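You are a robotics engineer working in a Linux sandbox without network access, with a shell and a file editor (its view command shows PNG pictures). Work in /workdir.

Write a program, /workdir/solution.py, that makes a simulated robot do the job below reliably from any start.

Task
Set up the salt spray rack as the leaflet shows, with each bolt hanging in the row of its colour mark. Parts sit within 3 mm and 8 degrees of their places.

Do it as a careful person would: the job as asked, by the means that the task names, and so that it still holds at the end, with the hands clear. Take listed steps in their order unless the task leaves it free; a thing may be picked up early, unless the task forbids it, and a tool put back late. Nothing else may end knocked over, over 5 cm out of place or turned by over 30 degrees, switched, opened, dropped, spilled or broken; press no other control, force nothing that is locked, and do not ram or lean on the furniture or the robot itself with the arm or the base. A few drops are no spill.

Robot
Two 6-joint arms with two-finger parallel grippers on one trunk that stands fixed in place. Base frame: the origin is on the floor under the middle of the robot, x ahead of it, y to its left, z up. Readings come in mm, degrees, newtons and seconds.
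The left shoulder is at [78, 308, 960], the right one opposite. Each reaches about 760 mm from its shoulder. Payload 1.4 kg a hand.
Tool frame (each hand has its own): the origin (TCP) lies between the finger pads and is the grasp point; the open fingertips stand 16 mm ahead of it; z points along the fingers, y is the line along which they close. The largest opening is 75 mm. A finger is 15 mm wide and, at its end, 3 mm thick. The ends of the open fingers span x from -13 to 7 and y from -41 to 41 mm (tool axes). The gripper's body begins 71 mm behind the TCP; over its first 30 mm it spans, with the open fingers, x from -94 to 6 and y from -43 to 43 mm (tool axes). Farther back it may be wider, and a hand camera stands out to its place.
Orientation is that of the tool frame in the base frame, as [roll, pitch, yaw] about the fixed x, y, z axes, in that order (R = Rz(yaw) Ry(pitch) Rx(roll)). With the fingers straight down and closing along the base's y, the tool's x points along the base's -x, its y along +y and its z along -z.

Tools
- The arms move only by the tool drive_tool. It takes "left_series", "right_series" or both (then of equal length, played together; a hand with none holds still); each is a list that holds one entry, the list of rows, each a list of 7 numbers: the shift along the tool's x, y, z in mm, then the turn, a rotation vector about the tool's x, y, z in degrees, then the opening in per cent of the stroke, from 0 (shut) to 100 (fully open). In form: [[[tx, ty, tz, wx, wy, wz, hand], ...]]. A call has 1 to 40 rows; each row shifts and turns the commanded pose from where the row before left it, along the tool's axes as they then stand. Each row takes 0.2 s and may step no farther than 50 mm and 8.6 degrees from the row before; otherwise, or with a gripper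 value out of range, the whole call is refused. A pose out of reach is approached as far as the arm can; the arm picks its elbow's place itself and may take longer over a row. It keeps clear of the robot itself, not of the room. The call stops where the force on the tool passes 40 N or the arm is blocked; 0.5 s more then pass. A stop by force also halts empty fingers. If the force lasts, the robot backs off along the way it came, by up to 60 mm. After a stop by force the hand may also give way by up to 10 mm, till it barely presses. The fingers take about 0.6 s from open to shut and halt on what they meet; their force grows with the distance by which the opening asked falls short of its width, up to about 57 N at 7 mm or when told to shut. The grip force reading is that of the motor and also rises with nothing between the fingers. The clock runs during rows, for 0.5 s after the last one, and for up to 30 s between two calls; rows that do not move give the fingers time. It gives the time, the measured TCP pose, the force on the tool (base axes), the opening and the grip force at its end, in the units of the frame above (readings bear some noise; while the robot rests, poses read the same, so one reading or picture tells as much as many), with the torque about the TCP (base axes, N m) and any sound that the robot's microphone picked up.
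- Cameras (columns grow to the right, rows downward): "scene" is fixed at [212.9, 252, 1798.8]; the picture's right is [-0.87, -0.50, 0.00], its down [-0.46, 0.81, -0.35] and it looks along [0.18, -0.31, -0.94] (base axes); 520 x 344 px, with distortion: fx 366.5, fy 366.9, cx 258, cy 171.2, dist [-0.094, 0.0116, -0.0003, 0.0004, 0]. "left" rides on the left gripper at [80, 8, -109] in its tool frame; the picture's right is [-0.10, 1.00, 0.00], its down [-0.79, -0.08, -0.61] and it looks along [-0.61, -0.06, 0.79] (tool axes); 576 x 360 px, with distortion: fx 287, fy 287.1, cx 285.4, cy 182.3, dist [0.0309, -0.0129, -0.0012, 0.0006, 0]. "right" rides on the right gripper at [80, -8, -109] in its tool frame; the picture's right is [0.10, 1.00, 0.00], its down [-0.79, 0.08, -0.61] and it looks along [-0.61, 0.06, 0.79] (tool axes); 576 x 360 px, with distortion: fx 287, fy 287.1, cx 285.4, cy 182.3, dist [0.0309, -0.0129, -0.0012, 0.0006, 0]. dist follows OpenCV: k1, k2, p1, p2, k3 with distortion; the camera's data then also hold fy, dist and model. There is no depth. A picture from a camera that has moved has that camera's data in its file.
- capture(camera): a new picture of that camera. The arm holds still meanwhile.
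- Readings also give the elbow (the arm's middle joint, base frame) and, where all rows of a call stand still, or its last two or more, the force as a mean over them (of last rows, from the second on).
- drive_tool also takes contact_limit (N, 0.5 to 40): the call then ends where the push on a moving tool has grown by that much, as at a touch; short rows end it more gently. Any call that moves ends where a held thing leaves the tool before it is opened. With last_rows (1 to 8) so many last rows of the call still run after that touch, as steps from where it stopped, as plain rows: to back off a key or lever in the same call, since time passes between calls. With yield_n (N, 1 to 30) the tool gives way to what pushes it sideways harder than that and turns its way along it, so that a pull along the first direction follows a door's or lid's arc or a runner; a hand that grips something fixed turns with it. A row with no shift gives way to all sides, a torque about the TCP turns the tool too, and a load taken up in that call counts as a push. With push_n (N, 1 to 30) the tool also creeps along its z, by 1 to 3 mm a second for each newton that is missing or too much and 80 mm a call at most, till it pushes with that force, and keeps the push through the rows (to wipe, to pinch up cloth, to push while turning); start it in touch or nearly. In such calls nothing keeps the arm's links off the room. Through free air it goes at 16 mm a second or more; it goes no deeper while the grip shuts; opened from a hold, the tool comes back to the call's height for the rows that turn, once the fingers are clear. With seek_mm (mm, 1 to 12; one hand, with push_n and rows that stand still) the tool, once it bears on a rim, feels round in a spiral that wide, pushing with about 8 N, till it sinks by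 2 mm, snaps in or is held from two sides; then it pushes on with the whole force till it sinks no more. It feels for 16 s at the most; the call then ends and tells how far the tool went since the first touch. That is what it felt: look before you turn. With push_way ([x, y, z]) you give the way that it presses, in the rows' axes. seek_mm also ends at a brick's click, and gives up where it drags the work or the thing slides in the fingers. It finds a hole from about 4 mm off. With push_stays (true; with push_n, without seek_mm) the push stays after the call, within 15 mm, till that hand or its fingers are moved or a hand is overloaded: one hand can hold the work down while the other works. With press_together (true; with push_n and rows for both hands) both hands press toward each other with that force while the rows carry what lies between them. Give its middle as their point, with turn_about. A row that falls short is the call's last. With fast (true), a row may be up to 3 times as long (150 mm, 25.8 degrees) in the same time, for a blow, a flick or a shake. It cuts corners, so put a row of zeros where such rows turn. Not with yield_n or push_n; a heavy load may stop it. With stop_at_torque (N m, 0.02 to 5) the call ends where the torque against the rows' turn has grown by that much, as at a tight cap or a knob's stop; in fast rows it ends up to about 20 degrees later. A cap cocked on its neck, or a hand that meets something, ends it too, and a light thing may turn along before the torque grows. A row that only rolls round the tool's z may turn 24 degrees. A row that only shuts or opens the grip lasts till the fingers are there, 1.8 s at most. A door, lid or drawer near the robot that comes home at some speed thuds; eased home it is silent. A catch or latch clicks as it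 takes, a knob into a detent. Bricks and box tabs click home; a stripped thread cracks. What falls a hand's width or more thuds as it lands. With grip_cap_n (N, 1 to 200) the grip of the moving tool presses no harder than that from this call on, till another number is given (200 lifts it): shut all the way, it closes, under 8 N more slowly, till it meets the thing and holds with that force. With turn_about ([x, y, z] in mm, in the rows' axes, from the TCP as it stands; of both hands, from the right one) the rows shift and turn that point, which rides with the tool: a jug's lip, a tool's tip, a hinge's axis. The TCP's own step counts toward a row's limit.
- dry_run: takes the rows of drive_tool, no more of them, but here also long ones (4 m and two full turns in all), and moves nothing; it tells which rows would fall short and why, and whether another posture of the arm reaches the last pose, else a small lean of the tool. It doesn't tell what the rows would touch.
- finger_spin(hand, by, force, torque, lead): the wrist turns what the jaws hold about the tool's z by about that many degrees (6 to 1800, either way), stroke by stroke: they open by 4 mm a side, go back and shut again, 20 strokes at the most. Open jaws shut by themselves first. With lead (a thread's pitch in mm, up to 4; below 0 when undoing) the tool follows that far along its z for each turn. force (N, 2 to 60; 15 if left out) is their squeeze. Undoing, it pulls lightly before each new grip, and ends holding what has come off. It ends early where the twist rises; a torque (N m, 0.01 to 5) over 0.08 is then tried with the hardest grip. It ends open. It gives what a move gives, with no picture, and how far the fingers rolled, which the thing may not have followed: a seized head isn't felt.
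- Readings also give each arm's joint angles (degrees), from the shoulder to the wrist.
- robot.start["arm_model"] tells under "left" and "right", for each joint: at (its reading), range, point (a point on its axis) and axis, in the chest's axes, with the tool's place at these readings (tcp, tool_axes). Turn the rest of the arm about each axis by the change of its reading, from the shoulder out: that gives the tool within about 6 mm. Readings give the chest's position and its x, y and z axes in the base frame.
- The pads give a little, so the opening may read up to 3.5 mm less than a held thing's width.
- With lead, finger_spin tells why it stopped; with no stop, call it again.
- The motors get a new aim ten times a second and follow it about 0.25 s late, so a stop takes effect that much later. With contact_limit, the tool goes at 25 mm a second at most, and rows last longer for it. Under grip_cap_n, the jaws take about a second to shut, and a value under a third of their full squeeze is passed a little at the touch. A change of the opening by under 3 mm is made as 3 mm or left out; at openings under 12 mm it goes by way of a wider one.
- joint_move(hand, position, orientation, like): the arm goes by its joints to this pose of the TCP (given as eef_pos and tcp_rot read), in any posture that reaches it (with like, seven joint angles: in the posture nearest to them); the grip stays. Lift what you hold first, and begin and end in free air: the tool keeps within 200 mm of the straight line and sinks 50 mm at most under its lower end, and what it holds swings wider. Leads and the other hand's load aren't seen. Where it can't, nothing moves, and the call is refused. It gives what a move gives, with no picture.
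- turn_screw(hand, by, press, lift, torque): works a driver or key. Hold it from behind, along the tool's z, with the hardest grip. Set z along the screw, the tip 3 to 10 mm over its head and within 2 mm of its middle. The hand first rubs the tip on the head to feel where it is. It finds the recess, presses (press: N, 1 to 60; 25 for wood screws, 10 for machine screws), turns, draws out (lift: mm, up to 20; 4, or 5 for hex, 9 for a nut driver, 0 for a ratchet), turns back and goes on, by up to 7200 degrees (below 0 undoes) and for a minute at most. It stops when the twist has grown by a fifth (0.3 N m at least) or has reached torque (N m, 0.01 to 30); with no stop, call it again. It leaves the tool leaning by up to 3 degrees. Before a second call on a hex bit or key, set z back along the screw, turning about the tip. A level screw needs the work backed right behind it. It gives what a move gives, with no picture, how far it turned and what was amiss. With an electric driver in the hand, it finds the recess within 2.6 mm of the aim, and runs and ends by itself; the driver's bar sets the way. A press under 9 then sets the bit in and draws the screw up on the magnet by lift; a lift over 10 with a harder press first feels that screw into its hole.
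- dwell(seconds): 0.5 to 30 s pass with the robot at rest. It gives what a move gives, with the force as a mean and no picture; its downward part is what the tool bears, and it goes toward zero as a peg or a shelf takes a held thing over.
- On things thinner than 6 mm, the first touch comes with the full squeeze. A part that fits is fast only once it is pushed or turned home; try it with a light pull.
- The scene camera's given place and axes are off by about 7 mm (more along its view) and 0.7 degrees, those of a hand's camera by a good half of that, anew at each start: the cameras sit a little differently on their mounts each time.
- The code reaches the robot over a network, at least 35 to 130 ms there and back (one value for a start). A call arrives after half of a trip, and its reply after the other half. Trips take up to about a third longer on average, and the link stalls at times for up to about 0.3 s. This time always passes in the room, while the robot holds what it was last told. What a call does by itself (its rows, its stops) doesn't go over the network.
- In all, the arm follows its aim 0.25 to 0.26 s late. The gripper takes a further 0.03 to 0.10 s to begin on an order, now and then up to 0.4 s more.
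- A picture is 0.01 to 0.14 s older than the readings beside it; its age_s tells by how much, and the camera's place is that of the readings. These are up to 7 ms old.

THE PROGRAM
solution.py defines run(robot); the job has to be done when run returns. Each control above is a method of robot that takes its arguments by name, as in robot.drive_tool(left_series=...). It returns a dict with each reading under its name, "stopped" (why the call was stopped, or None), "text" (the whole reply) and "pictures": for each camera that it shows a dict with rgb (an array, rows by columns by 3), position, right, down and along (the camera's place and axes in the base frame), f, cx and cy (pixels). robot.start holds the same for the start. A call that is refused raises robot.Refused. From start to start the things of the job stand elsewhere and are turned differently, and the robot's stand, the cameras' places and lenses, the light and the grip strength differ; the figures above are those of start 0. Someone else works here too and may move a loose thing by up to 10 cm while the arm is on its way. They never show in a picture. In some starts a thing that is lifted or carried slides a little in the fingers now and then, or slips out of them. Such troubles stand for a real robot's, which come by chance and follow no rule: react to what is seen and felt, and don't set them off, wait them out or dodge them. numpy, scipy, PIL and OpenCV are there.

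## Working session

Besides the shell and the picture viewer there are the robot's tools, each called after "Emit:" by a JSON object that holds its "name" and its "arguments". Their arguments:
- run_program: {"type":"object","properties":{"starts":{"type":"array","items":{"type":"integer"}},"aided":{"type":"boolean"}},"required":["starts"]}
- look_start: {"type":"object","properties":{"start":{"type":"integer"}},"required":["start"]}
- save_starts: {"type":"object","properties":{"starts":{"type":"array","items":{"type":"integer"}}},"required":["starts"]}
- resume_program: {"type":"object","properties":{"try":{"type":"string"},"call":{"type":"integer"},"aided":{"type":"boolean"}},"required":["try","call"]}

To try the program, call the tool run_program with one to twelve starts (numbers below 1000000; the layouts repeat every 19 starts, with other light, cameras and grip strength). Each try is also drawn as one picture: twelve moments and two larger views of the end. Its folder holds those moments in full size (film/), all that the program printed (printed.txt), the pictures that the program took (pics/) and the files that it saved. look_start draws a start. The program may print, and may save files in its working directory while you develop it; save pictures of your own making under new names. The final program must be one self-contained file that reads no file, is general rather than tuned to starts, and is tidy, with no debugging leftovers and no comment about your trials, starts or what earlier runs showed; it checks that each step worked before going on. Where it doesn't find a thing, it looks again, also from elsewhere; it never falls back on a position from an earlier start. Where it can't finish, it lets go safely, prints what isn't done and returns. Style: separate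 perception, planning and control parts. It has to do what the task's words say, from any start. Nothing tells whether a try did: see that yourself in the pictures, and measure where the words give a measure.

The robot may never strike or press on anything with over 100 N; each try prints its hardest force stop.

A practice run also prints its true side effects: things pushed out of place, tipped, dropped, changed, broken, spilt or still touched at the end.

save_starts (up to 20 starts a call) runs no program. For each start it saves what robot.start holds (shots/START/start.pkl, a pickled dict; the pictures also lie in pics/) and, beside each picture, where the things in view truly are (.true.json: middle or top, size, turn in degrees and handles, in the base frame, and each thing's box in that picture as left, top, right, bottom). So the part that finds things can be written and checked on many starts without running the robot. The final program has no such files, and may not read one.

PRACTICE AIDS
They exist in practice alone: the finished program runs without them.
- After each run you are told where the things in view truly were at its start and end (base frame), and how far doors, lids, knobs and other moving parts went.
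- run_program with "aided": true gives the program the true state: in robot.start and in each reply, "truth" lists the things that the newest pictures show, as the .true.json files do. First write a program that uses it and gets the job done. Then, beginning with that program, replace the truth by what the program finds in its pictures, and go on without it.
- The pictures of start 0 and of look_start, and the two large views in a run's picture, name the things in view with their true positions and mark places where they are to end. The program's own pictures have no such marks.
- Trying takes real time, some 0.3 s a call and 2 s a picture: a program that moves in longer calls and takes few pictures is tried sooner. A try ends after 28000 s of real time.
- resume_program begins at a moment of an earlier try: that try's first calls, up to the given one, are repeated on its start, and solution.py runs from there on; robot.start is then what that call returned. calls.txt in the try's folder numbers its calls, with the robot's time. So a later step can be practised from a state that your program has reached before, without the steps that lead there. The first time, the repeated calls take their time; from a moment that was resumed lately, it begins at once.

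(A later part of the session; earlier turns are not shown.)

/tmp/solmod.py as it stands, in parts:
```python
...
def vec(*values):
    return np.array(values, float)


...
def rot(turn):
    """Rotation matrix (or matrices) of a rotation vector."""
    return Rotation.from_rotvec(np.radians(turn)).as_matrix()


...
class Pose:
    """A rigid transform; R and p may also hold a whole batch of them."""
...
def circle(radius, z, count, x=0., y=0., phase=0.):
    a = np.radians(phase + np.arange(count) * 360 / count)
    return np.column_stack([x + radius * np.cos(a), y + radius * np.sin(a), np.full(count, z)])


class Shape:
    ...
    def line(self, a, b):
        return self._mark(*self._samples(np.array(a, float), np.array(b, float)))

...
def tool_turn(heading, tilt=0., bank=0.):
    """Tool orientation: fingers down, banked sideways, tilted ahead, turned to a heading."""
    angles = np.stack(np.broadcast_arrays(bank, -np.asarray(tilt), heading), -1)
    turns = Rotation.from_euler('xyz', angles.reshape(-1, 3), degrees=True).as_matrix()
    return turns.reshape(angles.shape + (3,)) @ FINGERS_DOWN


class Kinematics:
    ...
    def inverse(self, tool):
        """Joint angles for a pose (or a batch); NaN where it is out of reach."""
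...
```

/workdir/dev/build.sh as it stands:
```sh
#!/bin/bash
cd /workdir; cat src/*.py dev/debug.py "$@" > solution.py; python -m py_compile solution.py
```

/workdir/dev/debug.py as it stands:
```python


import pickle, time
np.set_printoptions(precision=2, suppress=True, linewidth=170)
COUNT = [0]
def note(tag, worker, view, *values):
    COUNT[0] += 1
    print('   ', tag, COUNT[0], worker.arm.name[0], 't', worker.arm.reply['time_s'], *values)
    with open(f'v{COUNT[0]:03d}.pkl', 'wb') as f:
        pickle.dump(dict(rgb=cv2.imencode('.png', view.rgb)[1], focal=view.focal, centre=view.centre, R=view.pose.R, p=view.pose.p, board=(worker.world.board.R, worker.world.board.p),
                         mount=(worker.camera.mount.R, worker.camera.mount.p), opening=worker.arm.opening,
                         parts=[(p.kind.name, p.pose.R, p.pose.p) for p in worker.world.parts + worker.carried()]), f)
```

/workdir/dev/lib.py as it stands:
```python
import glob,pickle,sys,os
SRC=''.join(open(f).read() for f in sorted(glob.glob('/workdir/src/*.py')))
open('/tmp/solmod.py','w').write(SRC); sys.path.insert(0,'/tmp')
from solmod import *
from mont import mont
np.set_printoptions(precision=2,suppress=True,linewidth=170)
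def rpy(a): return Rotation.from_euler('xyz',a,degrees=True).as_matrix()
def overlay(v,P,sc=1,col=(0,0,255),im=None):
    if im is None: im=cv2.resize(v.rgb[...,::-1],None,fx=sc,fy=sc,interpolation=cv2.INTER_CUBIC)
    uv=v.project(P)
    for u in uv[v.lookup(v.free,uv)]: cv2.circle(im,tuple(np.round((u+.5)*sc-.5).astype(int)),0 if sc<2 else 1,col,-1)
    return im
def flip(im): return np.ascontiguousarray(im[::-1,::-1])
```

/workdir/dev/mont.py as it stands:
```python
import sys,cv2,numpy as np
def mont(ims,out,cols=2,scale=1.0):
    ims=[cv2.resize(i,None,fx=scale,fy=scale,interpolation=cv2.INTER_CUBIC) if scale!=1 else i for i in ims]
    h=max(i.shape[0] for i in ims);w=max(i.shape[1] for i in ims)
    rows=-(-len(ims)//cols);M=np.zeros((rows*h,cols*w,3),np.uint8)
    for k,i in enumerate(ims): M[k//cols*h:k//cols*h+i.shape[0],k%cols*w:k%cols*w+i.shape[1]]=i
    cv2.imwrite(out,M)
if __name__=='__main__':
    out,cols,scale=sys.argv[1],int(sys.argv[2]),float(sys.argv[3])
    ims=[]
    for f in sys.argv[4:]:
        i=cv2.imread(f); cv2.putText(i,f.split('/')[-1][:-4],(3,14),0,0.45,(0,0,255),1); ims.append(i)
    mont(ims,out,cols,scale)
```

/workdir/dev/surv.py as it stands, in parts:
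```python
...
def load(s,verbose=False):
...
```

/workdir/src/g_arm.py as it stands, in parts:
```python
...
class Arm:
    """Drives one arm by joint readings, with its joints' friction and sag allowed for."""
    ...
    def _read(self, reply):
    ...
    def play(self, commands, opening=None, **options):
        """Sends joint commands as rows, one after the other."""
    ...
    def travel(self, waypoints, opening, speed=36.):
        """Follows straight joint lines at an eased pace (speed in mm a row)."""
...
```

Emit:
{"name": "run_program", "arguments": {"starts": [1,2]}}

```text
start 1: the program ran to its end; ended at 1852 s after 1088 calls; force stops 0; side effects: none; picture: runs/009_start1/film.png
truly, at the start (base frame, mm): plated sample nut middle [515.0, -461.0, 759.0], turned -25.0 degrees; plated sample nut middle [356.0, -188.0, 747.0], turned -143.0 degrees; rack post middle [430.0, 265.0, 792.0], turned -90.0 degrees; rack post middle [430.0, 213.0, 792.0], turned -90.0 degrees; rack post middle [430.0, 161.0, 792.0], turned -90.0 degrees; rack post middle [430.0, 109.0, 792.0], turned -90.0 degrees; rack deck middle [560.0, 190.0, 775.0], turned -90.0 degrees; zinc sample bolt middle [353.0, -305.0, 770.0], turned -13.0 degrees; zinc sample bolt middle [679.0, -228.0, 770.0], turned 15.0 degrees; yellow sample bolt middle [467.0, -496.0, 770.0], turned 75.0 degrees; yellow sample bolt middle [694.0, -325.0, 770.0], turned -178.0 degrees; black sample bolt middle [481.0, -289.0, 782.0], turned -117.0 degrees; black sample bolt middle [412.0, -206.0, 782.0], turned 42.0 degrees; fog collector tube middle [353.0, -240.0, 782.0], turned 8.0 degrees; fog collector funnel middle [390.0, -477.0, 776.0], turned 125.0 degrees; salt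 spray rack work board middle [510.0, -85.0, 761.0], turned -90.0 degrees
truly, at the end (base frame, mm): plated sample nut middle [475.0, -159.0, 775.0], turned 31.0 degrees; plated sample nut middle [474.0, -204.0, 775.0], turned 90.0 degrees; rack post middle [554.0, 37.0, 796.0], turned -120.0 degrees; rack post middle [554.0, -113.0, 796.0], turned -121.0 degrees; rack post middle [466.0, -113.0, 796.0], turned -120.0 degrees; rack post middle [430.0, 109.0, 792.0], turned -90.0 degrees; rack deck middle [560.0, 190.0, 775.0], turned -90.0 degrees; zinc sample bolt middle [353.0, -305.0, 770.0], turned -13.0 degrees; zinc sample bolt middle [679.0, -228.0, 770.0], turned 15.0 degrees; yellow sample bolt middle [467.0, -496.0, 770.0], turned 75.0 degrees; yellow sample bolt middle [694.0, -325.0, 770.0], turned -178.0 degrees; black sample bolt middle [481.0, -289.0, 782.0], turned -117.0 degrees; black sample bolt middle [412.0, -206.0, 782.0], turned 42.0 degrees; fog collector tube middle [353.0, -240.0, 782.0], turned 8.0 degrees; fog collector funnel middle [390.0, -477.0, 776.0], turned 125.0 degrees
  -0.09 -0.08 -0.  ]
    look 435 l t 1726.4 0.64 668 [-0.48  0.38 -0.14  0.05  0.05 -0.03]
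    look 436 l t 1728.5 0.67 612 [-0.77 -0.14  0.05  0.04  0.05 -0.11]
    look 437 l t 1730.4 0.62 480 [-0.17  0.08 -0.11  0.05 -0.01 -0.11]
    look 438 r t 1740.4 0.72 293 [-0.34 -0.39 -0.3   0.04  0.08 -0.06]
    look 439 r t 1742.2 0.7 234 [-0.05 -0.81 -0.34 -0.02 -0.02 -0.04]
    look 440 r t 1744.7 0.61 748 [-0.27 -0.24  0.51  0.01 -0.04  0.  ]
    look 441 r t 1749.7 0.65 203 [-0.25  0.    0.16  0.02  0.05 -0.01]
    look 442 r t 1751.8 0.64 295 [-0.29  0.63 -0.25  0.06  0.06  0.02]
STEP a post (-44.0, 122.0, 758.0)
    look 443 r t 1755.7 0.7 454 [ 0.05  0.64 -0.17 -0.03  0.05  0.15]
    look 444 r t 1758.2 0.66 664 [-0.24  0.24 -0.03  0.04 -0.    0.04]
    look 445 r t 1760.8 0.67 1005 [ 0.34  0.51  0.3   0.05 -0.07  0.03]
    look 446 r t 1763.8 0.66 765 [-0.51  0.03 -0.2   0.02  0.11 -0.03]
    look 447 r t 1766.1 0.67 468 [ 0.59  1.19 -0.95  0.24  0.04  0.02]
    look 448 r t 1768.4 0.61 888 [-0.53 -0.19  0.58 -0.04 -0.01 -0.07]
    look 449 r t 1771.1 0.61 686 [-0.12  0.61  0.27  0.08 -0.02 -0.01]
    look 450 r t 1773.5 0.6 436 [-0.03 -0.02  0.15  0.04  0.02  0.01]
    look 451 r t 1778.0 0.66 550 [ 0.12  0.09  0.69  0.01 -0.1   0.01]
    look 452 r t 1781.2 0.56 177 [-0.38 -0.16  0.25  0.02  0.06 -0.06]
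    look 453 l t 1787.9 0.59 793 [ 0.01 -0.32 -0.21 -0.02  0.01  0.12]
    look 454 l t 1790.4 0.59 462 [ 0.08  0.8  -0.3   0.06  0.04  0.11]
    look 455 l t 1793.6 0.59 901 [ 0.79 -0.22 -0.32  0.05 -0.19 -0.02]
    look 456 l t 1796.3 0.62 241 [ 0.16 -0.05  0.22 -0.05 -0.03 -0.03]
    look 457 l t 1798.6 0.64 619 [-0.33  0.02 -0.21  0.02  0.03 -0.05]
    look 458 l t 1800.8 0.59 492 [ 0.07 -0.61  0.08 -0.13 -0.04 -0.12]
STEP a post (-44.0, 122.0, 758.0)
    look 459 r t 1813.8 0.7 264 [ 0.06 -0.23 -0.51  0.04  0.03 -0.01]
    look 460 r t 1816.1 0.62 166 [ 0.1  -0.17  0.42 -0.02 -0.05  0.06]
    look 461 r t 1819.0 0.65 421 [-0.04 -0.41  0.43  0.01 -0.06 -0.07]
    look 462 r t 1821.4 0.68 464 [ 0.16 -0.44  0.68 -0.07 -0.09 -0.08]
    look 463 r t 1825.9 0.65 202 [ 0.07 -0.04 -0.25  0.03 -0.01  0.  ]
    look 464 r t 1831.5 0.66 200 [ 0.11  0.28 -0.16  0.03  0.02  0.05]
    look 465 r t 1833.6 0.71 243 [-0.28 -0.31 -0.05  0.02  0.06 -0.05]
    look 466 r t 1836.9 0.64 671 [-0.37 -0.03 -0.28  0.03  0.07  0.01]
    look 467 r t 1839.7 0.63 317 [ 0.45 -0.03  0.54 -0.04 -0.18 -0.07]
    look 468 r t 1845.2 0.58 154 [-0.21  0.2   0.06  0.07  0.06  0.02]

start 2: the program crashed; ended at 491 s after 292 calls; force stops 0; side effects: fograck post1 is still touched; picture: runs/009_start2/film.png
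truly, at the start (base frame, mm): plated sample nut middle [558.0, -280.0, 747.0], turned -137.0 degrees; plated sample nut middle [392.0, -583.0, 747.0], turned -32.0 degrees; rack post middle [330.0, 215.0, 792.0], turned -90.0 degrees; rack post middle [330.0, 163.0, 792.0], turned -90.0 degrees; rack post middle [330.0, 111.0, 792.0], turned -90.0 degrees; rack post middle [330.0, 59.0, 792.0], turned -90.0 degrees; rack deck middle [460.0, 140.0, 775.0], turned -90.0 degrees; zinc sample bolt middle [259.0, -491.0, 770.0], turned 132.0 degrees; zinc sample bolt middle [338.0, -322.0, 782.0], turned -155.0 degrees; yellow sample bolt middle [254.0, -327.0, 770.0], turned 61.0 degrees; yellow sample bolt middle [536.0, -464.0, 782.0], turned 66.0 degrees; black sample bolt middle [550.0, -354.0, 770.0], turned -18.0 degrees; black sample bolt middle [250.0, -389.0, 770.0], turned -64.0 degrees; fog collector tube middle [284.0, -237.0, 794.0], turned 170.0 degrees; fog collector funnel middle [335.0, -495.0, 778.0], turned -90.0 degrees; salt spray rack work board middle [410.0, -135.0, 761.0], turned -90.0 degrees
truly, at the end (base frame, mm): plated sample nut middle [374.0, -252.0, 775.0], turned -149.0 degrees; plated sample nut middle [375.0, -208.0, 775.0], turned 91.0 degrees; rack post middle [583.0, -35.0, 748.0], turned -7.0 degrees; rack post middle [365.0, -159.0, 806.0], turned -118.0 degrees; rack post middle [454.0, -163.0, 796.0], turned -111.0 degrees; rack deck middle [460.0, 140.0, 775.0], turned -90.0 degrees; zinc sample bolt middle [259.0, -491.0, 770.0], turned 132.0 degrees; zinc sample bolt middle [338.0, -322.0, 782.0], turned -155.0 degrees; yellow sample bolt middle [254.0, -327.0, 770.0], turned 61.0 degrees; yellow sample bolt middle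 [536.0, -464.0, 782.0], turned 66.0 degrees; black sample bolt middle [550.0, -354.0, 770.0], turned -18.0 degrees; black sample bolt middle [250.0, -389.0, 770.0], turned -64.0 degrees; fog collector tube middle [284.0, -237.0, 794.0], turned 170.0 degrees; fog collector funnel middle [335.0, -495.0, 778.0], turned -90.0 degrees; salt spray rack base middle [410.0, -135.0, 770.0], turned -90.0 degrees; salt spray rack work board middle [410.0, -135.0, 761.0], turned -90.0 degrees
EP a post (-44.0, -28.0, 758.0)
  hop 0.6 direct 0.6 arm 1 [58.  6.  0. 16.  0.] 20 goal
    look 96 l t 473.3 0.56 815 [0.03 0.48 0.04 0.1  0.05 0.05]
    refit post 0.45 79 [ 1.37 -0.98 -0.08  0.05  0.22  0.04]
    reach [ 1.41  0.3   0.85  0.09 -0.2  -0.06]
    at grip [-2.92  0.19  0.2 ] [ 0.03  0.62 -0.24]
    reach [ 0.98 -0.34 -0.23 -0.11 -0.22  0.07]
    at grip [-1.12 -0.13  0.16] [ 0.01  0.52 -0.12]
    gripped 14.7 52.7
    look 97 l t 480.3 0.57 805 [-0.58 -0.04 -0.13  0.03  0.03 -0.02]
    inspect 0.38 0.4 60 [-0.9   0.02  0.29 -0.14 -0.22  0.06] [-3.66 -0.02  1.09 -0.02 -2.29  0.04]
    reach [-0.12  0.17  0.75 -0.21 -0.    0.04]
    look 98 l t 482.2 0.56 834 [ 0.17  0.14  0.24 -0.04 -0.03  0.07]
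    inspect 0.49 0.53 60 [ 0.28 -0.05 -0.02  0.04  0.24 -0.03] [-0.34 -0.11  2.21  0.09  1.07 -0.14]
    reach [ 0.7  -2.1   3.18 -0.55 -0.35 -0.02]
    reach [-2.24  1.45  1.72  0.36  0.26 -0.01]
    reach [ 1.75 -1.88 -0.42 -0.62 -0.27  0.05]
    look 99 l t 491.0 0.53 427 [-0.81  0.1  -1.16  0.05  0.02 -0.03]
    inspect 0.21 0.33 59 [ 0.27 -0.24 -0.    0.08  0.18 -0.04] [-4.9  -0.97  2.88  0.65 -4.8  -0.59]
    refit base 0.6 176 [-0.06 -0.09 -0.15  0.01  0.02 -0.22]
    hover [ 0.96 -2.75  9.4  -4.01 -1.71  0.64]
  trouble: a place is out of reach
Traceback (most recent call last):
  File "solution.py", line 1840, in work_on
    worker.put(hop.site)
    ~~~~~~~~~~^^^^^^^^^^
  File "solution.py", line 1676, in put
    self.lower(site, spin)
    ~~~~~~~~~~^^^^^^^^^^^^
  File "solution.py", line 1705, in lower
    arm.slide([aim(site.depth + 9), aim(site.depth - 8)], 3, free=False)
    ~~~~~~~~~^^^^^^^^^^^^^^^^^^^^^^^^^^^^^^^^^^^^^^^^^^^^^^^^^^^^^^^^^^^
  File "solution.py", line 1544, in slide
    raise Trouble('a place is out of reach')
<run_path>.Trouble: a place is out of reach

During handling of the above exception, another exception occurred:

Traceback (most recent call last):
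  File "solution.py", line 1858, in run
    Job(robot).run()
    ~~~~~~~~~~~~~~^^
  File "solution.py", line 1852, in run
    self.work_on(step)
    ~~~~~~~~~~~~^^^^^^
  File "solution.py", line 1843, in work_on
    self.recover(worker)
    ~~~~~~~~~~~~^^^^^^^^
  File "solution.py", line 1821, in recover
    raise RuntimeError('held')
RuntimeError: held
```

```bash
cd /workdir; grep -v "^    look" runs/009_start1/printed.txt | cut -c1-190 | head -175
```

```text
    refit post 0.54 372 [ 0.09  0.24 -0.49 -0.17 -0.09 -0.  ]
    refit post 0.52 340 [ 0.01  0.24 -0.44 -0.06 -0.   -0.01]
    refit post 0.48 263 [ 0.07  0.29 -0.43 -0.03 -0.01 -0.01]
    refit post 0.53 150 [ 0.21 -0.   -0.19  0.02 -0.12  0.  ]
    refit deck 0.6 1850 [ 0.66  0.15 -0.44 -0.05 -0.12 -0.07]
  found nut None [ 510.87 -436.04  759.  ] [ 0. -0.  1.]
  found nut None [ 352.04 -162.97  747.  ] [ 0. -0.  1.]
  found bolt black [ 476.93 -263.97  788.  ] [-0. -0.  1.]
  found bolt black [ 407.99 -181.14  788.  ] [ 0. -0.  1.]
  found bolt yellow [ 462.7  -470.81  776.  ] [ 0. -0.  1.]
  found bolt yellow [ 690.36 -300.3   776.  ] [0. 0. 1.]
  found bolt zinc [ 675.88 -202.65  776.  ] [-0. -0.  1.]
  found bolt zinc [ 348.47 -280.66  776.  ] [ 0. -0.  1.]
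  found tube None [ 348.87 -215.45  782.5 ] [-0.  0.  1.]
  found funnel None [ 385.58 -451.64  780.  ] [-0.  0.  1.]
STEP a nut (-35.0, -74.0, 768.0)
  hop 1.9 direct 1.9 arm -1 [ 7.   11.    0.   23.99  0.  ] 0 goal
  hop 9.8 direct 9.8 arm -1 [ 7.   11.    0.   23.99  0.  ] -5 goal
    refit nut 0.55 72 [ 0.34 -0.05 -0.08 -0.03  0.16 -0.33]
    reach [ 1.47 -0.9   5.4  -0.38 -0.46  0.05]
    reach [ 3.08 -0.98  4.3  -0.51 -0.85  0.14]
    reach [ 0.    0.07  4.13 -0.14 -0.01 -0.04]
    reach [-1.02  0.87 -2.63 -0.02  0.15  0.26]
    at grip [-1.92  1.17 -0.86] [-0.04  0.17  0.  ]
    reach [ 5.74 -2.38 10.89 -0.46 -1.04  0.08]
    reach [-3.82  1.13 -6.24  0.22  0.75  0.  ]
    reach [-1.3  -0.1  -2.42  0.16  0.44 -0.  ]
    at grip [ 4.67 -3.71  8.41] [-0.88 -1.09  0.  ]
    reach [ 2.83 -1.2   0.21 -0.28 -0.51  0.08]
    reach [-2.17  0.71 -2.73  0.12  0.56  0.1 ]
    reach [-1.39  0.34 -2.06  0.28  0.36 -0.  ]
    at grip [ 1.14 -0.16  1.79] [-0.05 -0.55 -0.  ]
    reach [-0.11  0.19  2.7   0.14 -0.13 -0.01]
    at grip [ 0.72 -1.18  2.86] [-0.29 -0.5  -0.01]
    gripped 23.2 45.3
    inspect 0.41 0.32 49 [-2.3  -0.15 -0.09  0.01 -0.81  0.06] [ 0.69  0.06 -0.64 -0.17  6.16 -0.57]
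    reach [ 0.07 -0.57  2.58 -0.02 -0.27 -0.1 ]
    inspect 0.58 0.6 47 [-0.18  0.05 -0.13 -0.   -0.45 -0.02] [-0.33  0.09 -0.46 -0.11 -2.06 -0.22]
    reach [ 0.24  0.02 -1.99  0.22  0.05  0.12]
    inspect 0.44 0.51 47 [-0.09 -0.06 -0.11 -0.02 -0.42  0.01] [ 0.6  -0.13 -1.72  0.   -2.19  0.22]
    refit base 0.69 324 [-0.14  0.15 -0.08 -0.01  0.01  0.01]
    hover [ 0.32 -2.53 26.01 -0.42 -2.5  -0.05]
    peck 0 [ 1.88 -1.54 17.6  -0.19 -0.52 -0.24] lead [0. 0. 0. 0. 0. 0.] [-0.9, 1.0, 3.6]
    inspect 0.45 0.46 47 [ 0.03  0.05  0.05  0.01  0.07 -0.01] [-0.23  0.08  0.48  0.01  0.19 -0.01]
      seen [ 2.86 -1.82 18.7  -0.21 -0.69 -0.24]
    peck 1 [ 0.74 -0.78 16.37  0.19 -0.09 -0.22] lead [-1.43  0.91  0.    0.06  0.21  0.12] [-6.0, -1.7, 2.9]
    inspect 0.49 0.5 47 [0.02 0.01 0.05 0.01 0.12 0.01] [-0.3   0.02  0.6  -0.02  0.44  0.03]
      seen [ 0.88 -0.48 16.33  0.19 -0.02 -0.17]
    down 0.0 [-0.22  0.02  1.04  0.2  -0.38 -0.08] [-0.9, 0.3, 2.4]
    refit nut 0.59 61 [-0.61 -0.23 -0.33  0.36 -0.06  0.46]
    placed [0.75 0.58]
STEP a nut (-35.0, -119.0, 768.0)
  hop 9.4 direct 9.4 arm -1 [ 7.   11.    0.   23.99  0.  ] -5 goal
    refit nut 0.55 69 [-0.19 -0.18 -0.07 -0.14  0.2   1.3 ]
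    reach [ 0.83  0.88  0.57  0.31 -0.12 -0.02]
    at grip [0.55 1.28 0.63] [ 0.25  0.17 -0.28]
    gripped 23.2 42.9
    inspect 0.41 0.43 48 [-0.25 -0.12 -0.01 -0.19 -0.24  0.05] [-1.15 -0.12  1.18 -0.17 -0.97  0.07]
    reach [-0.19 -0.46  2.19 -0.01  0.17 -0.11]
    inspect 0.52 0.56 48 [-0.1  -0.02 -0.   -0.02 -0.2  -0.01] [-0.98  0.05  1.   -0.12 -1.23 -0.18]
    reach [ 3.58  1.14  6.21  0.17 -0.7  -0.02]
    reach [ 0.62  0.84  1.01  0.15 -0.2  -0.02]
    inspect 0.46 0.49 48 [-0.05 -0.02  0.03 -0.02 -0.07 -0.02] [-0.89  0.1   1.08 -0.07 -0.32 -0.47]
    refit base 0.69 263 [-0.08  0.06 -0.03  0.    0.01 -0.04]
    hover [ 2.21 -0.01 26.22  0.15 -0.58  0.13]
    peck 0 [-0.48 -0.59 16.24 -0.04 -0.08 -0.25] lead [0. 0. 0. 0. 0. 0.] [1.2, 0.3, 1.9]
    inspect 0.49 0.53 48 [-0.05 -0.    0.04 -0.03 -0.09 -0.03] [-0.98  0.11  1.14 -0.2  -0.91 -0.37]
      seen [-0.23 -0.19 16.51  0.03 -0.24 -0.2 ]
    peck 1 [ 1.18  0.1  18.11  0.02 -0.34  0.08] lead [ 0.11  0.1   0.   -0.01  0.07  0.1 ] [-1.3, 0.2, 1.1]
    inspect 0.49 0.52 48 [-0.03  0.    0.04 -0.02 -0.04 -0.03] [-0.71  0.06  0.87 -0.1  -0.53 -0.33]
      seen [ 1.26  0.21 18.05  0.07 -0.4   0.04]
    peck 2 [ 0.54 -0.1  18.56  0.07 -0.39  0.04] lead [-0.51 -0.01  0.   -0.03  0.19  0.08] [0.6, -0.6, 2.3]
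    inspect 0.49 0.51 48 [-0.04 -0.03  0.03 -0.02 -0.04 -0.03] [-0.72  0.07  0.88 -0.11 -0.49 -0.38]
      seen [ 0.78  0.01 18.67  0.11 -0.47  0.08]
    peck 3 [ 0.48 -0.25 17.01  0.01  0.13 -0.01] lead [-0.91 -0.01  0.   -0.06  0.33  0.04] [-3.0, -0.5, 1.4]
    inspect 0.49 0.53 48 [-0.03 -0.01  0.04 -0.02 -0.08 -0.03] [-0.87  0.11  1.05 -0.19 -0.78 -0.37]
      seen [ 0.44 -0.06 16.97  0.04  0.04  0.11]
    peck 4 [-0.16  0.28 17.61  0.05 -0.14 -0.36] lead [-1.13  0.02  0.   -0.07  0.32 -0.01] [0.0, -0.6, 1.5]
    inspect 0.5 0.54 48 [-0.03  0.    0.04 -0.02 -0.05 -0.03] [-0.81  0.09  1.01 -0.19 -0.62 -0.36]
      seen [-0.02  0.17 17.58  0.07 -0.22 -0.34]
    peck 5 [ 0.69  0.63 17.59  0.17 -0.07  0.3 ] lead [-1.12 -0.07  0.   -0.09  0.38  0.15] [0.8, 0.4, 1.3]
    inspect 0.48 0.52 48 [-0.03  0.02  0.03 -0.01 -0.06 -0.03] [-0.75  0.14  0.91 -0.09 -0.62 -0.37]
      seen [ 1.13  0.12 17.44  0.07 -0.19  0.25]
    peck 6 [ 0.68  0.47 17.34  0.09 -0.08 -0.19] lead [-1.68 -0.13  0.   -0.12  0.44  0.03] [2.1, -0.1, 1.5]
    inspect 0.51 0.54 48 [-0.04 -0.03  0.04 -0.03 -0.02 -0.01] [-0.73  0.05  0.92 -0.21 -0.39 -0.26]
      seen [ 0.71  0.25 17.13  0.06 -0.08 -0.2 ]
    peck 7 [ 0.72 -0.39 17.8  -0.25  0.12 -0.03] lead [-2.03 -0.25  0.   -0.13  0.47  0.13] [-0.2, -0.5, 1.3]
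    inspect 0.49 0.52 48 [-0.05  0.02  0.03 -0.03 -0.06 -0.03] [-0.89  0.2   1.03 -0.24 -0.73 -0.36]
      seen [ 0.56 -0.4  17.72 -0.2   0.09 -0.02]
    peck 8 [ 1.27  0.33 17.43 -0.02 -0.13  0.26] lead [-2.31 -0.06  0.   -0.07  0.44  0.14] [0.2, 0.2, 2.0]
    inspect 0.48 0.51 48 [-0.02  0.04  0.04 -0.01 -0.05 -0.04] [-0.62  0.13  0.77 -0.1  -0.49 -0.38]
      seen [ 1.46  0.04 17.69 -0.05 -0.22  0.28]
    peck 9 [-1.08 -0.02 15.82 -0.11  0.58 -0.34] lead [-3.05 -0.08  0.   -0.06  0.5  -0.  ] [-3.1, -1.6, 0.5]
    down 0.0 [ 0.07  0.55  3.83 -0.03 -0.08 -0.12] [-0.3, -0.1, 0.7]
    down 0.0 [-1.77 -0.29 -0.32 -0.13  0.41 -0.  ] [-5.5, -2.1, 1.8]
    refit nut 0.55 54 [-1.27 -0.09 -0.41  0.16  0.01  0.06]
    placed [1.33 0.17]
STEP a post (44.0, -28.0, 758.0)
  hop 0.9 direct 0.9 arm -1 [58.  6.  0. 16.  0.] 20 goal
  hop 1.6 direct 1.6 arm -1 [58.  6.  0. 16.  0.] 30 goal
  hop 2.4 direct 2.4 arm 1 [58.  6.  0. 16.  0.] 40 goal
  hop 2.4 direct 2.4 arm 1 [58.  6.  0. 16.  0.] 40 goal
    refit post 0.57 70 [-0.07 -0.41  0.03  0.14  0.06 -0.  ]
    reach [-1.01  0.37 -0.82  0.18  0.52 -0.03]
    at grip [ 3.85 -0.58  1.73] [ 0.01 -0.73 -0.07]
    reach [ 1.13  2.38  6.65  0.74 -0.46  0.02]
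    reach [ 0.51  1.    2.15  0.32 -0.3   0.05]
    at grip [1.85 0.69 5.66] [ 0.03 -0.7   0.04]
    reach [ 1.92  3.4   7.72  0.94 -0.82  0.1 ]
    reach [-0.98 -1.93 -3.96 -0.51  0.52  0.05]
    reach [-0.49 -0.85 -5.3  -0.24  0.35 -0.15]
    reach [-1.49 -1.35 -4.26 -0.43  0.56 -0.01]
    at grip [-2.81  0.29 -3.47] [-0.02 -0.01 -0.04]
    reach [ 0.73  1.96  2.87  0.51 -0.4   0.  ]
    reach [-0.43  0.63  2.6   0.04 -0.19  0.13]
    at grip [3.57 1.57 2.31] [-0.06 -0.7   0.26]
  trouble: the fingers do not get round the post
STEP a post (44.0, -28.0, 758.0)
STEP a post (44.0, -28.0, 758.0)
  hop 1.6 direct 1.6 arm -1 [58.  6.  0. 16.  0.] 30 goal
  hop 2.4 direct 2.4 arm 1 [58.  6.  0. 16.  0.] 40 goal
  hop 2.4 direct 2.4 arm 1 [58.  6.  0. 16.  0.] 40 goal
    refit post 0.53 69 [-0.03  0.18  0.01 -0.04  0.09 -0.01]
    reach [ 0.11  1.68 -0.81  0.07  0.04 -0.07]
    at grip [ 1.92 -0.61 -0.78] [ 0.02 -0.24  0.25]
    reach [-2.1  -1.03  8.35  0.25 -0.2   0.09]
    reach [ 0.41  1.07  1.07 -0.08  0.02  0.04]
    at grip [2.61 0.92 7.15] [ 0.01 -0.31 -0.2 ]
    reach [ 0.27  0.54  4.05  0.16 -0.19 -0.02]
    reach [-0.11  1.1  -0.91  0.16 -0.21 -0.02]
    at grip [7.7  0.15 5.43] [ 0.01 -1.04  0.07]
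    reach [-0.   -0.61  0.1   0.03 -0.06 -0.12]
    at grip [ 7.7  -1.05  6.97] [-0.19 -1.62  0.06]
  trouble: the fingers do not get round the post
STEP a post (44.0, -28.0, 758.0)
STEP a post (44.0, -28.0, 758.0)
  hop 2.4 direct 2.4 arm 1 [58.  6.  0. 16.  0.] 40 goal
  hop 2.4 direct 2.4 arm 1 [58.  6.  0. 16.  0.] 40 goal
    refit post 0.61 68 [ 1.2  -0.14  0.07 -0.03  0.1  -0.  ]
    reach [ 1.41 -2.14  2.32 -0.12 -0.12 -0.27]
    reach [ 0.51  0.13 -0.    0.12 -0.08  0.12]
    at grip [-0.63  1.28  0.38] [0.26 0.15 0.09]
    gripped 14.8 56.8
    inspect 0.45 0.48 63 [ 0.63  0.6  -0.53 -0.58  0.52  0.49] [ 1.1   0.64 -0.43 -0.3   2.21  0.99]
    reach [ 0.45 -0.25  1.12 -0.1  -0.02  0.07]
    inspect 0.53 0.53 63 [-0.28 -0.11  0.09  0.06 -0.2  -0.11] [-0.65 -0.17  0.88  0.05  0.02 -0.17]
    reach [ 6.27 -3.3   5.9  -1.14 -1.34 -0.02]
    reach [-2.24  2.67 -5.15  0.33  0.55  0.22]
    reach [ 3.6  -1.08 10.6  -0.77 -1.1   0.04]
    reach [ 1.26 -0.85  6.95 -0.38 -0.51 -0.02]
    inspect 0.48 0.51 63 [ 0.24 -0.23 -0.02  0.08  0.16 -0.16] [ 0.51 -0.37  0.43  0.09  1.43 -0.37]
    refit base 0.52 120 [-0.01 -0.24  0.09  0.01  0.   -0.06]
    hover [-1.99  2.65 10.3   0.37  0.68  0.23]
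    peck 0 [ 1.13  0.39  6.51 -0.11 -0.15 -0.28] lead [0. 0. 0. 0. 0. 0.] [-4.0, 5.0, 1.4]
    inspect 0.45 0.48 63 [ 0.19  0.   -0.07  0.02  0.19 -0.04] [ 0.4  -0.17  0.36  0.06  1.51 -0.21]
      seen [ 0.73  0.1   6.49 -0.04  0.02 -0.31]
    down 0.0 [ 0.69 -1.91  0.92 -0.55 -0.36 -0.08] [7.4, -5.4, 2.0]
    refit post 0.59 76 [ 0.3  -0.06  0.25  0.43  0.64 -0.01]
    placed [0.84 0.77]
STEP a post (44.0, 122.0, 758.0)
  hop 0.7 direct 0.7 arm 1 [58.  6.  0. 16.  0.] 20 goal
    refit post 0.43 71 [ 0.28  0.48 -0.13 -0.21 -0.14 -0.03]
    reach [ 2.25 -0.01  0.41 -0.1  -0.1   0.19]
    at grip [-2.86  0.05  1.81] [-0.05  0.57  0.22]
    reach [ 2.36  0.22  1.22  0.01 -0.63  0.01]
    at grip [2.27 0.45 0.77] [ 0.03 -0.13 -0.06]
    reach [-1.79  0.99 -0.54  0.05  0.35  0.15]
    at grip [ 0.29 -0.07  0.12] [-0.04  0.06  0.03]
    gripped 14.6 57.0
    inspect 0.33 0.35 59 [-1.66  0.08  0.54 -0.3  -0.08  0.11] [-7.82 -0.11  4.57  0.03 -8.19 -0.02]
    reach [ 3.13  0.8   3.11 -0.04 -0.41  0.2 ]
    reach [ 2.04 -0.26  2.33 -0.04 -0.32  0.  ]
    inspect 0.44 0.44 59 [-0.32  0.01 -0.01 -0.02 -0.19  0.01] [-0.27  0.04 -0.42 -0.05  0.12  0.08]
    reach [-0.92  0.73 -5.04 -0.02  0.24 -0.16]
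    reach [ 5.62 -2.91 12.96 -1.04 -1.52 -0.03]
```

```bash
cd /workdir; cat > dev/ex7.py <<'E'

def run(robot):
    rng = np.random.default_rng(0)
    log = []
    for name, postures in (('right', ((280, 960, 0), (400, 930, 0), (500, 900, 15), (600, 900, 35))), ('left', ((350, 930, 0), (540, 900, 20)))):
        arm = Arm(robot, name); K = arm.kinematics
        for reach, z, tilt in postures:
            head = 35 * arm.side
            goal = Pose(tool_turn(head, tilt), K.foot * [1, 1, 0] + rot([0, 0, head]) @ vec(reach, 0, z))
            q0 = K.inverse(goal); print(name, q0)
            arm.travel([arm.joints, q0], 0)
            r = robot.joint_move(hand=name, position=[float(v) for v in goal.p], orientation=[float(v) for v in Rotation.from_matrix(goal.R).as_euler('xyz', degrees=True)], like=arm.reply[name + '_joint angles'])
            arm._read(r); arm.command = q0; print('  after joint_move', arm.joints - q0, r['time_s'])
            log.append((name, q0, None, arm.joints, r[name + '_joint angles'], r['time_s']))
            for i in range(70):
                size = np.exp(rng.uniform(np.log(.4), np.log(5), 6)) * vec(.7, 1, 1, 1, 1, 1)
                sign = np.where(rng.uniform(-3, 3, 6) > arm.command - q0, 1, -1)
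                step = size * sign * (rng.uniform(size=6) < .8)
                n = rng.choice([1, 2, 3, 5])
                cmds = np.vstack([np.linspace(arm.command, arm.command + step, n + 1)[1:], arm.command + step])
                arm.play(cmds)
                log.append((name, q0, cmds, arm.joints, arm.reply[name + '_joint angles'], arm.reply['time_s']))
    pickle.dump(log, open('ex.pkl', 'wb'))
E
bash dev/build.sh dev/ex7.py
```

```text
(no output)
```

Emit:
{"name": "run_program", "arguments": {"starts": [1,2]}}

```text
start 1: the program ran to its end; ended at 578 s after 432 calls; force stops 0; side effects: none; picture: runs/010_start1/film.png
truly, at the start (base frame, mm): plated sample nut middle [515.0, -461.0, 759.0], turned -25.0 degrees; plated sample nut middle [356.0, -188.0, 747.0], turned -143.0 degrees; rack post middle [430.0, 265.0, 792.0], turned -90.0 degrees; rack post middle [430.0, 213.0, 792.0], turned -90.0 degrees; rack post middle [430.0, 161.0, 792.0], turned -90.0 degrees; rack post middle [430.0, 109.0, 792.0], turned -90.0 degrees; rack deck middle [560.0, 190.0, 775.0], turned -90.0 degrees; zinc sample bolt middle [353.0, -305.0, 770.0], turned -13.0 degrees; zinc sample bolt middle [679.0, -228.0, 770.0], turned 15.0 degrees; yellow sample bolt middle [467.0, -496.0, 770.0], turned 75.0 degrees; yellow sample bolt middle [694.0, -325.0, 770.0], turned -178.0 degrees; black sample bolt middle [481.0, -289.0, 782.0], turned -117.0 degrees; black sample bolt middle [412.0, -206.0, 782.0], turned 42.0 degrees; fog collector tube middle [353.0, -240.0, 782.0], turned 8.0 degrees; fog collector funnel middle [390.0, -477.0, 776.0], turned 125.0 degrees; salt spray rack work board middle [510.0, -85.0, 761.0], turned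 -90.0 degrees
truly, at the end (base frame, mm): plated sample nut middle [515.0, -461.0, 759.0], turned -25.0 degrees; plated sample nut middle [356.0, -188.0, 747.0], turned -143.0 degrees; rack post middle [430.0, 265.0, 792.0], turned -90.0 degrees; rack post middle [430.0, 213.0, 792.0], turned -90.0 degrees; rack post middle [430.0, 161.0, 792.0], turned -90.0 degrees; rack post middle [430.0, 109.0, 792.0], turned -90.0 degrees; rack deck middle [560.0, 190.0, 775.0], turned -90.0 degrees; zinc sample bolt middle [353.0, -305.0, 770.0], turned -13.0 degrees; zinc sample bolt middle [679.0, -228.0, 770.0], turned 15.0 degrees; yellow sample bolt middle [467.0, -496.0, 770.0], turned 75.0 degrees; yellow sample bolt middle [694.0, -325.0, 770.0], turned -178.0 degrees; black sample bolt middle [481.0, -289.0, 782.0], turned -117.0 degrees; black sample bolt middle [412.0, -206.0, 782.0], turned 42.0 degrees; fog collector tube middle [353.0, -240.0, 782.0], turned 8.0 degrees; fog collector funnel middle [390.0, -477.0, 776.0], turned 125.0 degrees; orange cloth middle [629.0, -582.0, 761.0], its own corners [[696.0, -555.0, 757.0], [676.0, -667.0, 762.0], [683.0, -611.0, 792.0], [592.0, -496.0, 741.0]], 22% lying open
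right [-35.    11.46  96.5   72.05  90.     0.  ]
  after joint_move [ 0.26  0.18 -0.43  0.24  0.3   0.16] 3.0
right [-35.    40.64  60.85  78.51  90.    -0.  ]
  after joint_move [ 0.05 -0.63  0.63 -0.5  -0.2   0.05] 97.6
right [-35.    52.36  46.33  66.31  90.     0.  ]
  after joint_move [ 0.09  0.51 -0.69 -0.02  0.47 -0.11] 196.3
right [-35.    59.54  37.8   47.67  90.     0.  ]
  after joint_move [ 0.05 -0.22  0.44 -0.32  0.01 -0.12] 288.9
left [-35.    27.73  81.35  70.92  90.    -0.  ]
  after joint_move [ 0.04  0.19 -0.41 -0.08  0.2   0.04] 388.9
left [-35.    62.27  28.19  69.54  90.     0.  ]
  after joint_move [-0.06  0.67  0.24  0.19  0.35  0.13] 486.5

start 2: the program ran to its end; ended at 567 s after 432 calls; force stops 0; side effects: none; picture: runs/010_start2/film.png
truly, at the start (base frame, mm): plated sample nut middle [558.0, -280.0, 747.0], turned -137.0 degrees; plated sample nut middle [392.0, -583.0, 747.0], turned -32.0 degrees; rack post middle [330.0, 215.0, 792.0], turned -90.0 degrees; rack post middle [330.0, 163.0, 792.0], turned -90.0 degrees; rack post middle [330.0, 111.0, 792.0], turned -90.0 degrees; rack post middle [330.0, 59.0, 792.0], turned -90.0 degrees; rack deck middle [460.0, 140.0, 775.0], turned -90.0 degrees; zinc sample bolt middle [259.0, -491.0, 770.0], turned 132.0 degrees; zinc sample bolt middle [338.0, -322.0, 782.0], turned -155.0 degrees; yellow sample bolt middle [254.0, -327.0, 770.0], turned 61.0 degrees; yellow sample bolt middle [536.0, -464.0, 782.0], turned 66.0 degrees; black sample bolt middle [550.0, -354.0, 770.0], turned -18.0 degrees; black sample bolt middle [250.0, -389.0, 770.0], turned -64.0 degrees; fog collector tube middle [284.0, -237.0, 794.0], turned 170.0 degrees; fog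 collector funnel middle [335.0, -495.0, 778.0], turned -90.0 degrees; salt spray rack work board middle [410.0, -135.0, 761.0], turned -90.0 degrees
truly, at the end (base frame, mm): plated sample nut middle [558.0, -280.0, 747.0], turned -137.0 degrees; plated sample nut middle [392.0, -583.0, 747.0], turned -32.0 degrees; rack post middle [330.0, 215.0, 792.0], turned -90.0 degrees; rack post middle [330.0, 163.0, 792.0], turned -90.0 degrees; rack post middle [330.0, 111.0, 792.0], turned -90.0 degrees; rack post middle [330.0, 59.0, 792.0], turned -90.0 degrees; rack deck middle [460.0, 140.0, 775.0], turned -90.0 degrees; zinc sample bolt middle [259.0, -491.0, 770.0], turned 132.0 degrees; zinc sample bolt middle [338.0, -322.0, 782.0], turned -155.0 degrees; yellow sample bolt middle [254.0, -327.0, 770.0], turned 61.0 degrees; yellow sample bolt middle [536.0, -464.0, 782.0], turned 66.0 degrees; black sample bolt middle [550.0, -354.0, 770.0], turned -18.0 degrees; black sample bolt middle [250.0, -389.0, 770.0], turned -64.0 degrees; fog collector tube middle [284.0, -237.0, 794.0], turned 170.0 degrees; fog collector funnel middle [335.0, -495.0, 778.0], turned -90.0 degrees; orange cloth middle [529.0, -632.0, 761.0], its own corners [[596.0, -605.0, 757.0], [576.0, -717.0, 762.0], [583.0, -661.0, 792.0], [492.0, -546.0, 741.0]], 22% lying open
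right [-35.    11.46  96.5   72.05  90.     0.  ]
  after joint_move [ 0.09  0.48 -0.24 -0.34  0.3   0.29] 3.1
right [-35.    40.64  60.85  78.51  90.    -0.  ]
  after joint_move [ 0.1  -0.31  0.07 -0.16 -0.3  -0.2 ] 95.5
right [-35.    52.36  46.33  66.31  90.     0.  ]
  after joint_move [-0.01 -0.71  0.72 -0.51  0.2  -0.01] 191.9
right [-35.    59.54  37.8   47.67  90.     0.  ]
  after joint_move [-0.07  0.19  0.17  0.04 -0.21 -0.31] 282.8
left [-35.    27.73  81.35  70.92  90.    -0.  ]
  after joint_move [ 0.2  -0.15  0.64 -0.19  0.6  -0.  ] 382.3
left [-35.    62.27  28.19  69.54  90.     0.  ]
  after joint_move [-0.09  1.74  0.86  1.2   0.2   0.01] 477.7
```

```bash
cd /workdir; cat > dev/j2.py <<'E'
from lib import *
import sys
W=np.full((1200,1800,3),255,np.uint8)
log=pickle.load(open(sys.argv[1],'rb'))
for b in range(6):
    L=log[b*71:(b+1)*71]
    q=np.array([l[3] for l in L]); c=np.array([L[0][1]]+[l[2][-1] for l in L[1:]])
    for j in range(6):
        x0,y0=150+300*j,100+200*b
        cv2.line(W,(x0-145,y0),(x0+145,y0),(0,0,0)); cv2.line(W,(x0,y0-95),(x0,y0+95),(0,0,0))
        for k in (-1,1): cv2.line(W,(x0-145,y0+k*45),(x0+145,y0+k*45),(200,200,200))
        for i in range(1,71):
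            u=c[i,j]-q[i-1,j]; e=c[i,j]-q[i,j]
            col={2:(0,0,255),3:(0,140,255),4:(0,160,0),6:(255,0,0)}[len(L[i][2])]
            cv2.circle(W,(int(x0+u*25),int(y0-e*45)),2,col,-1)
cv2.imwrite('/workdir/v/a.png',W)
E
cd dev; python j2.py ../runs/010_start1/ex.pkl
```

```text
(no output)
```

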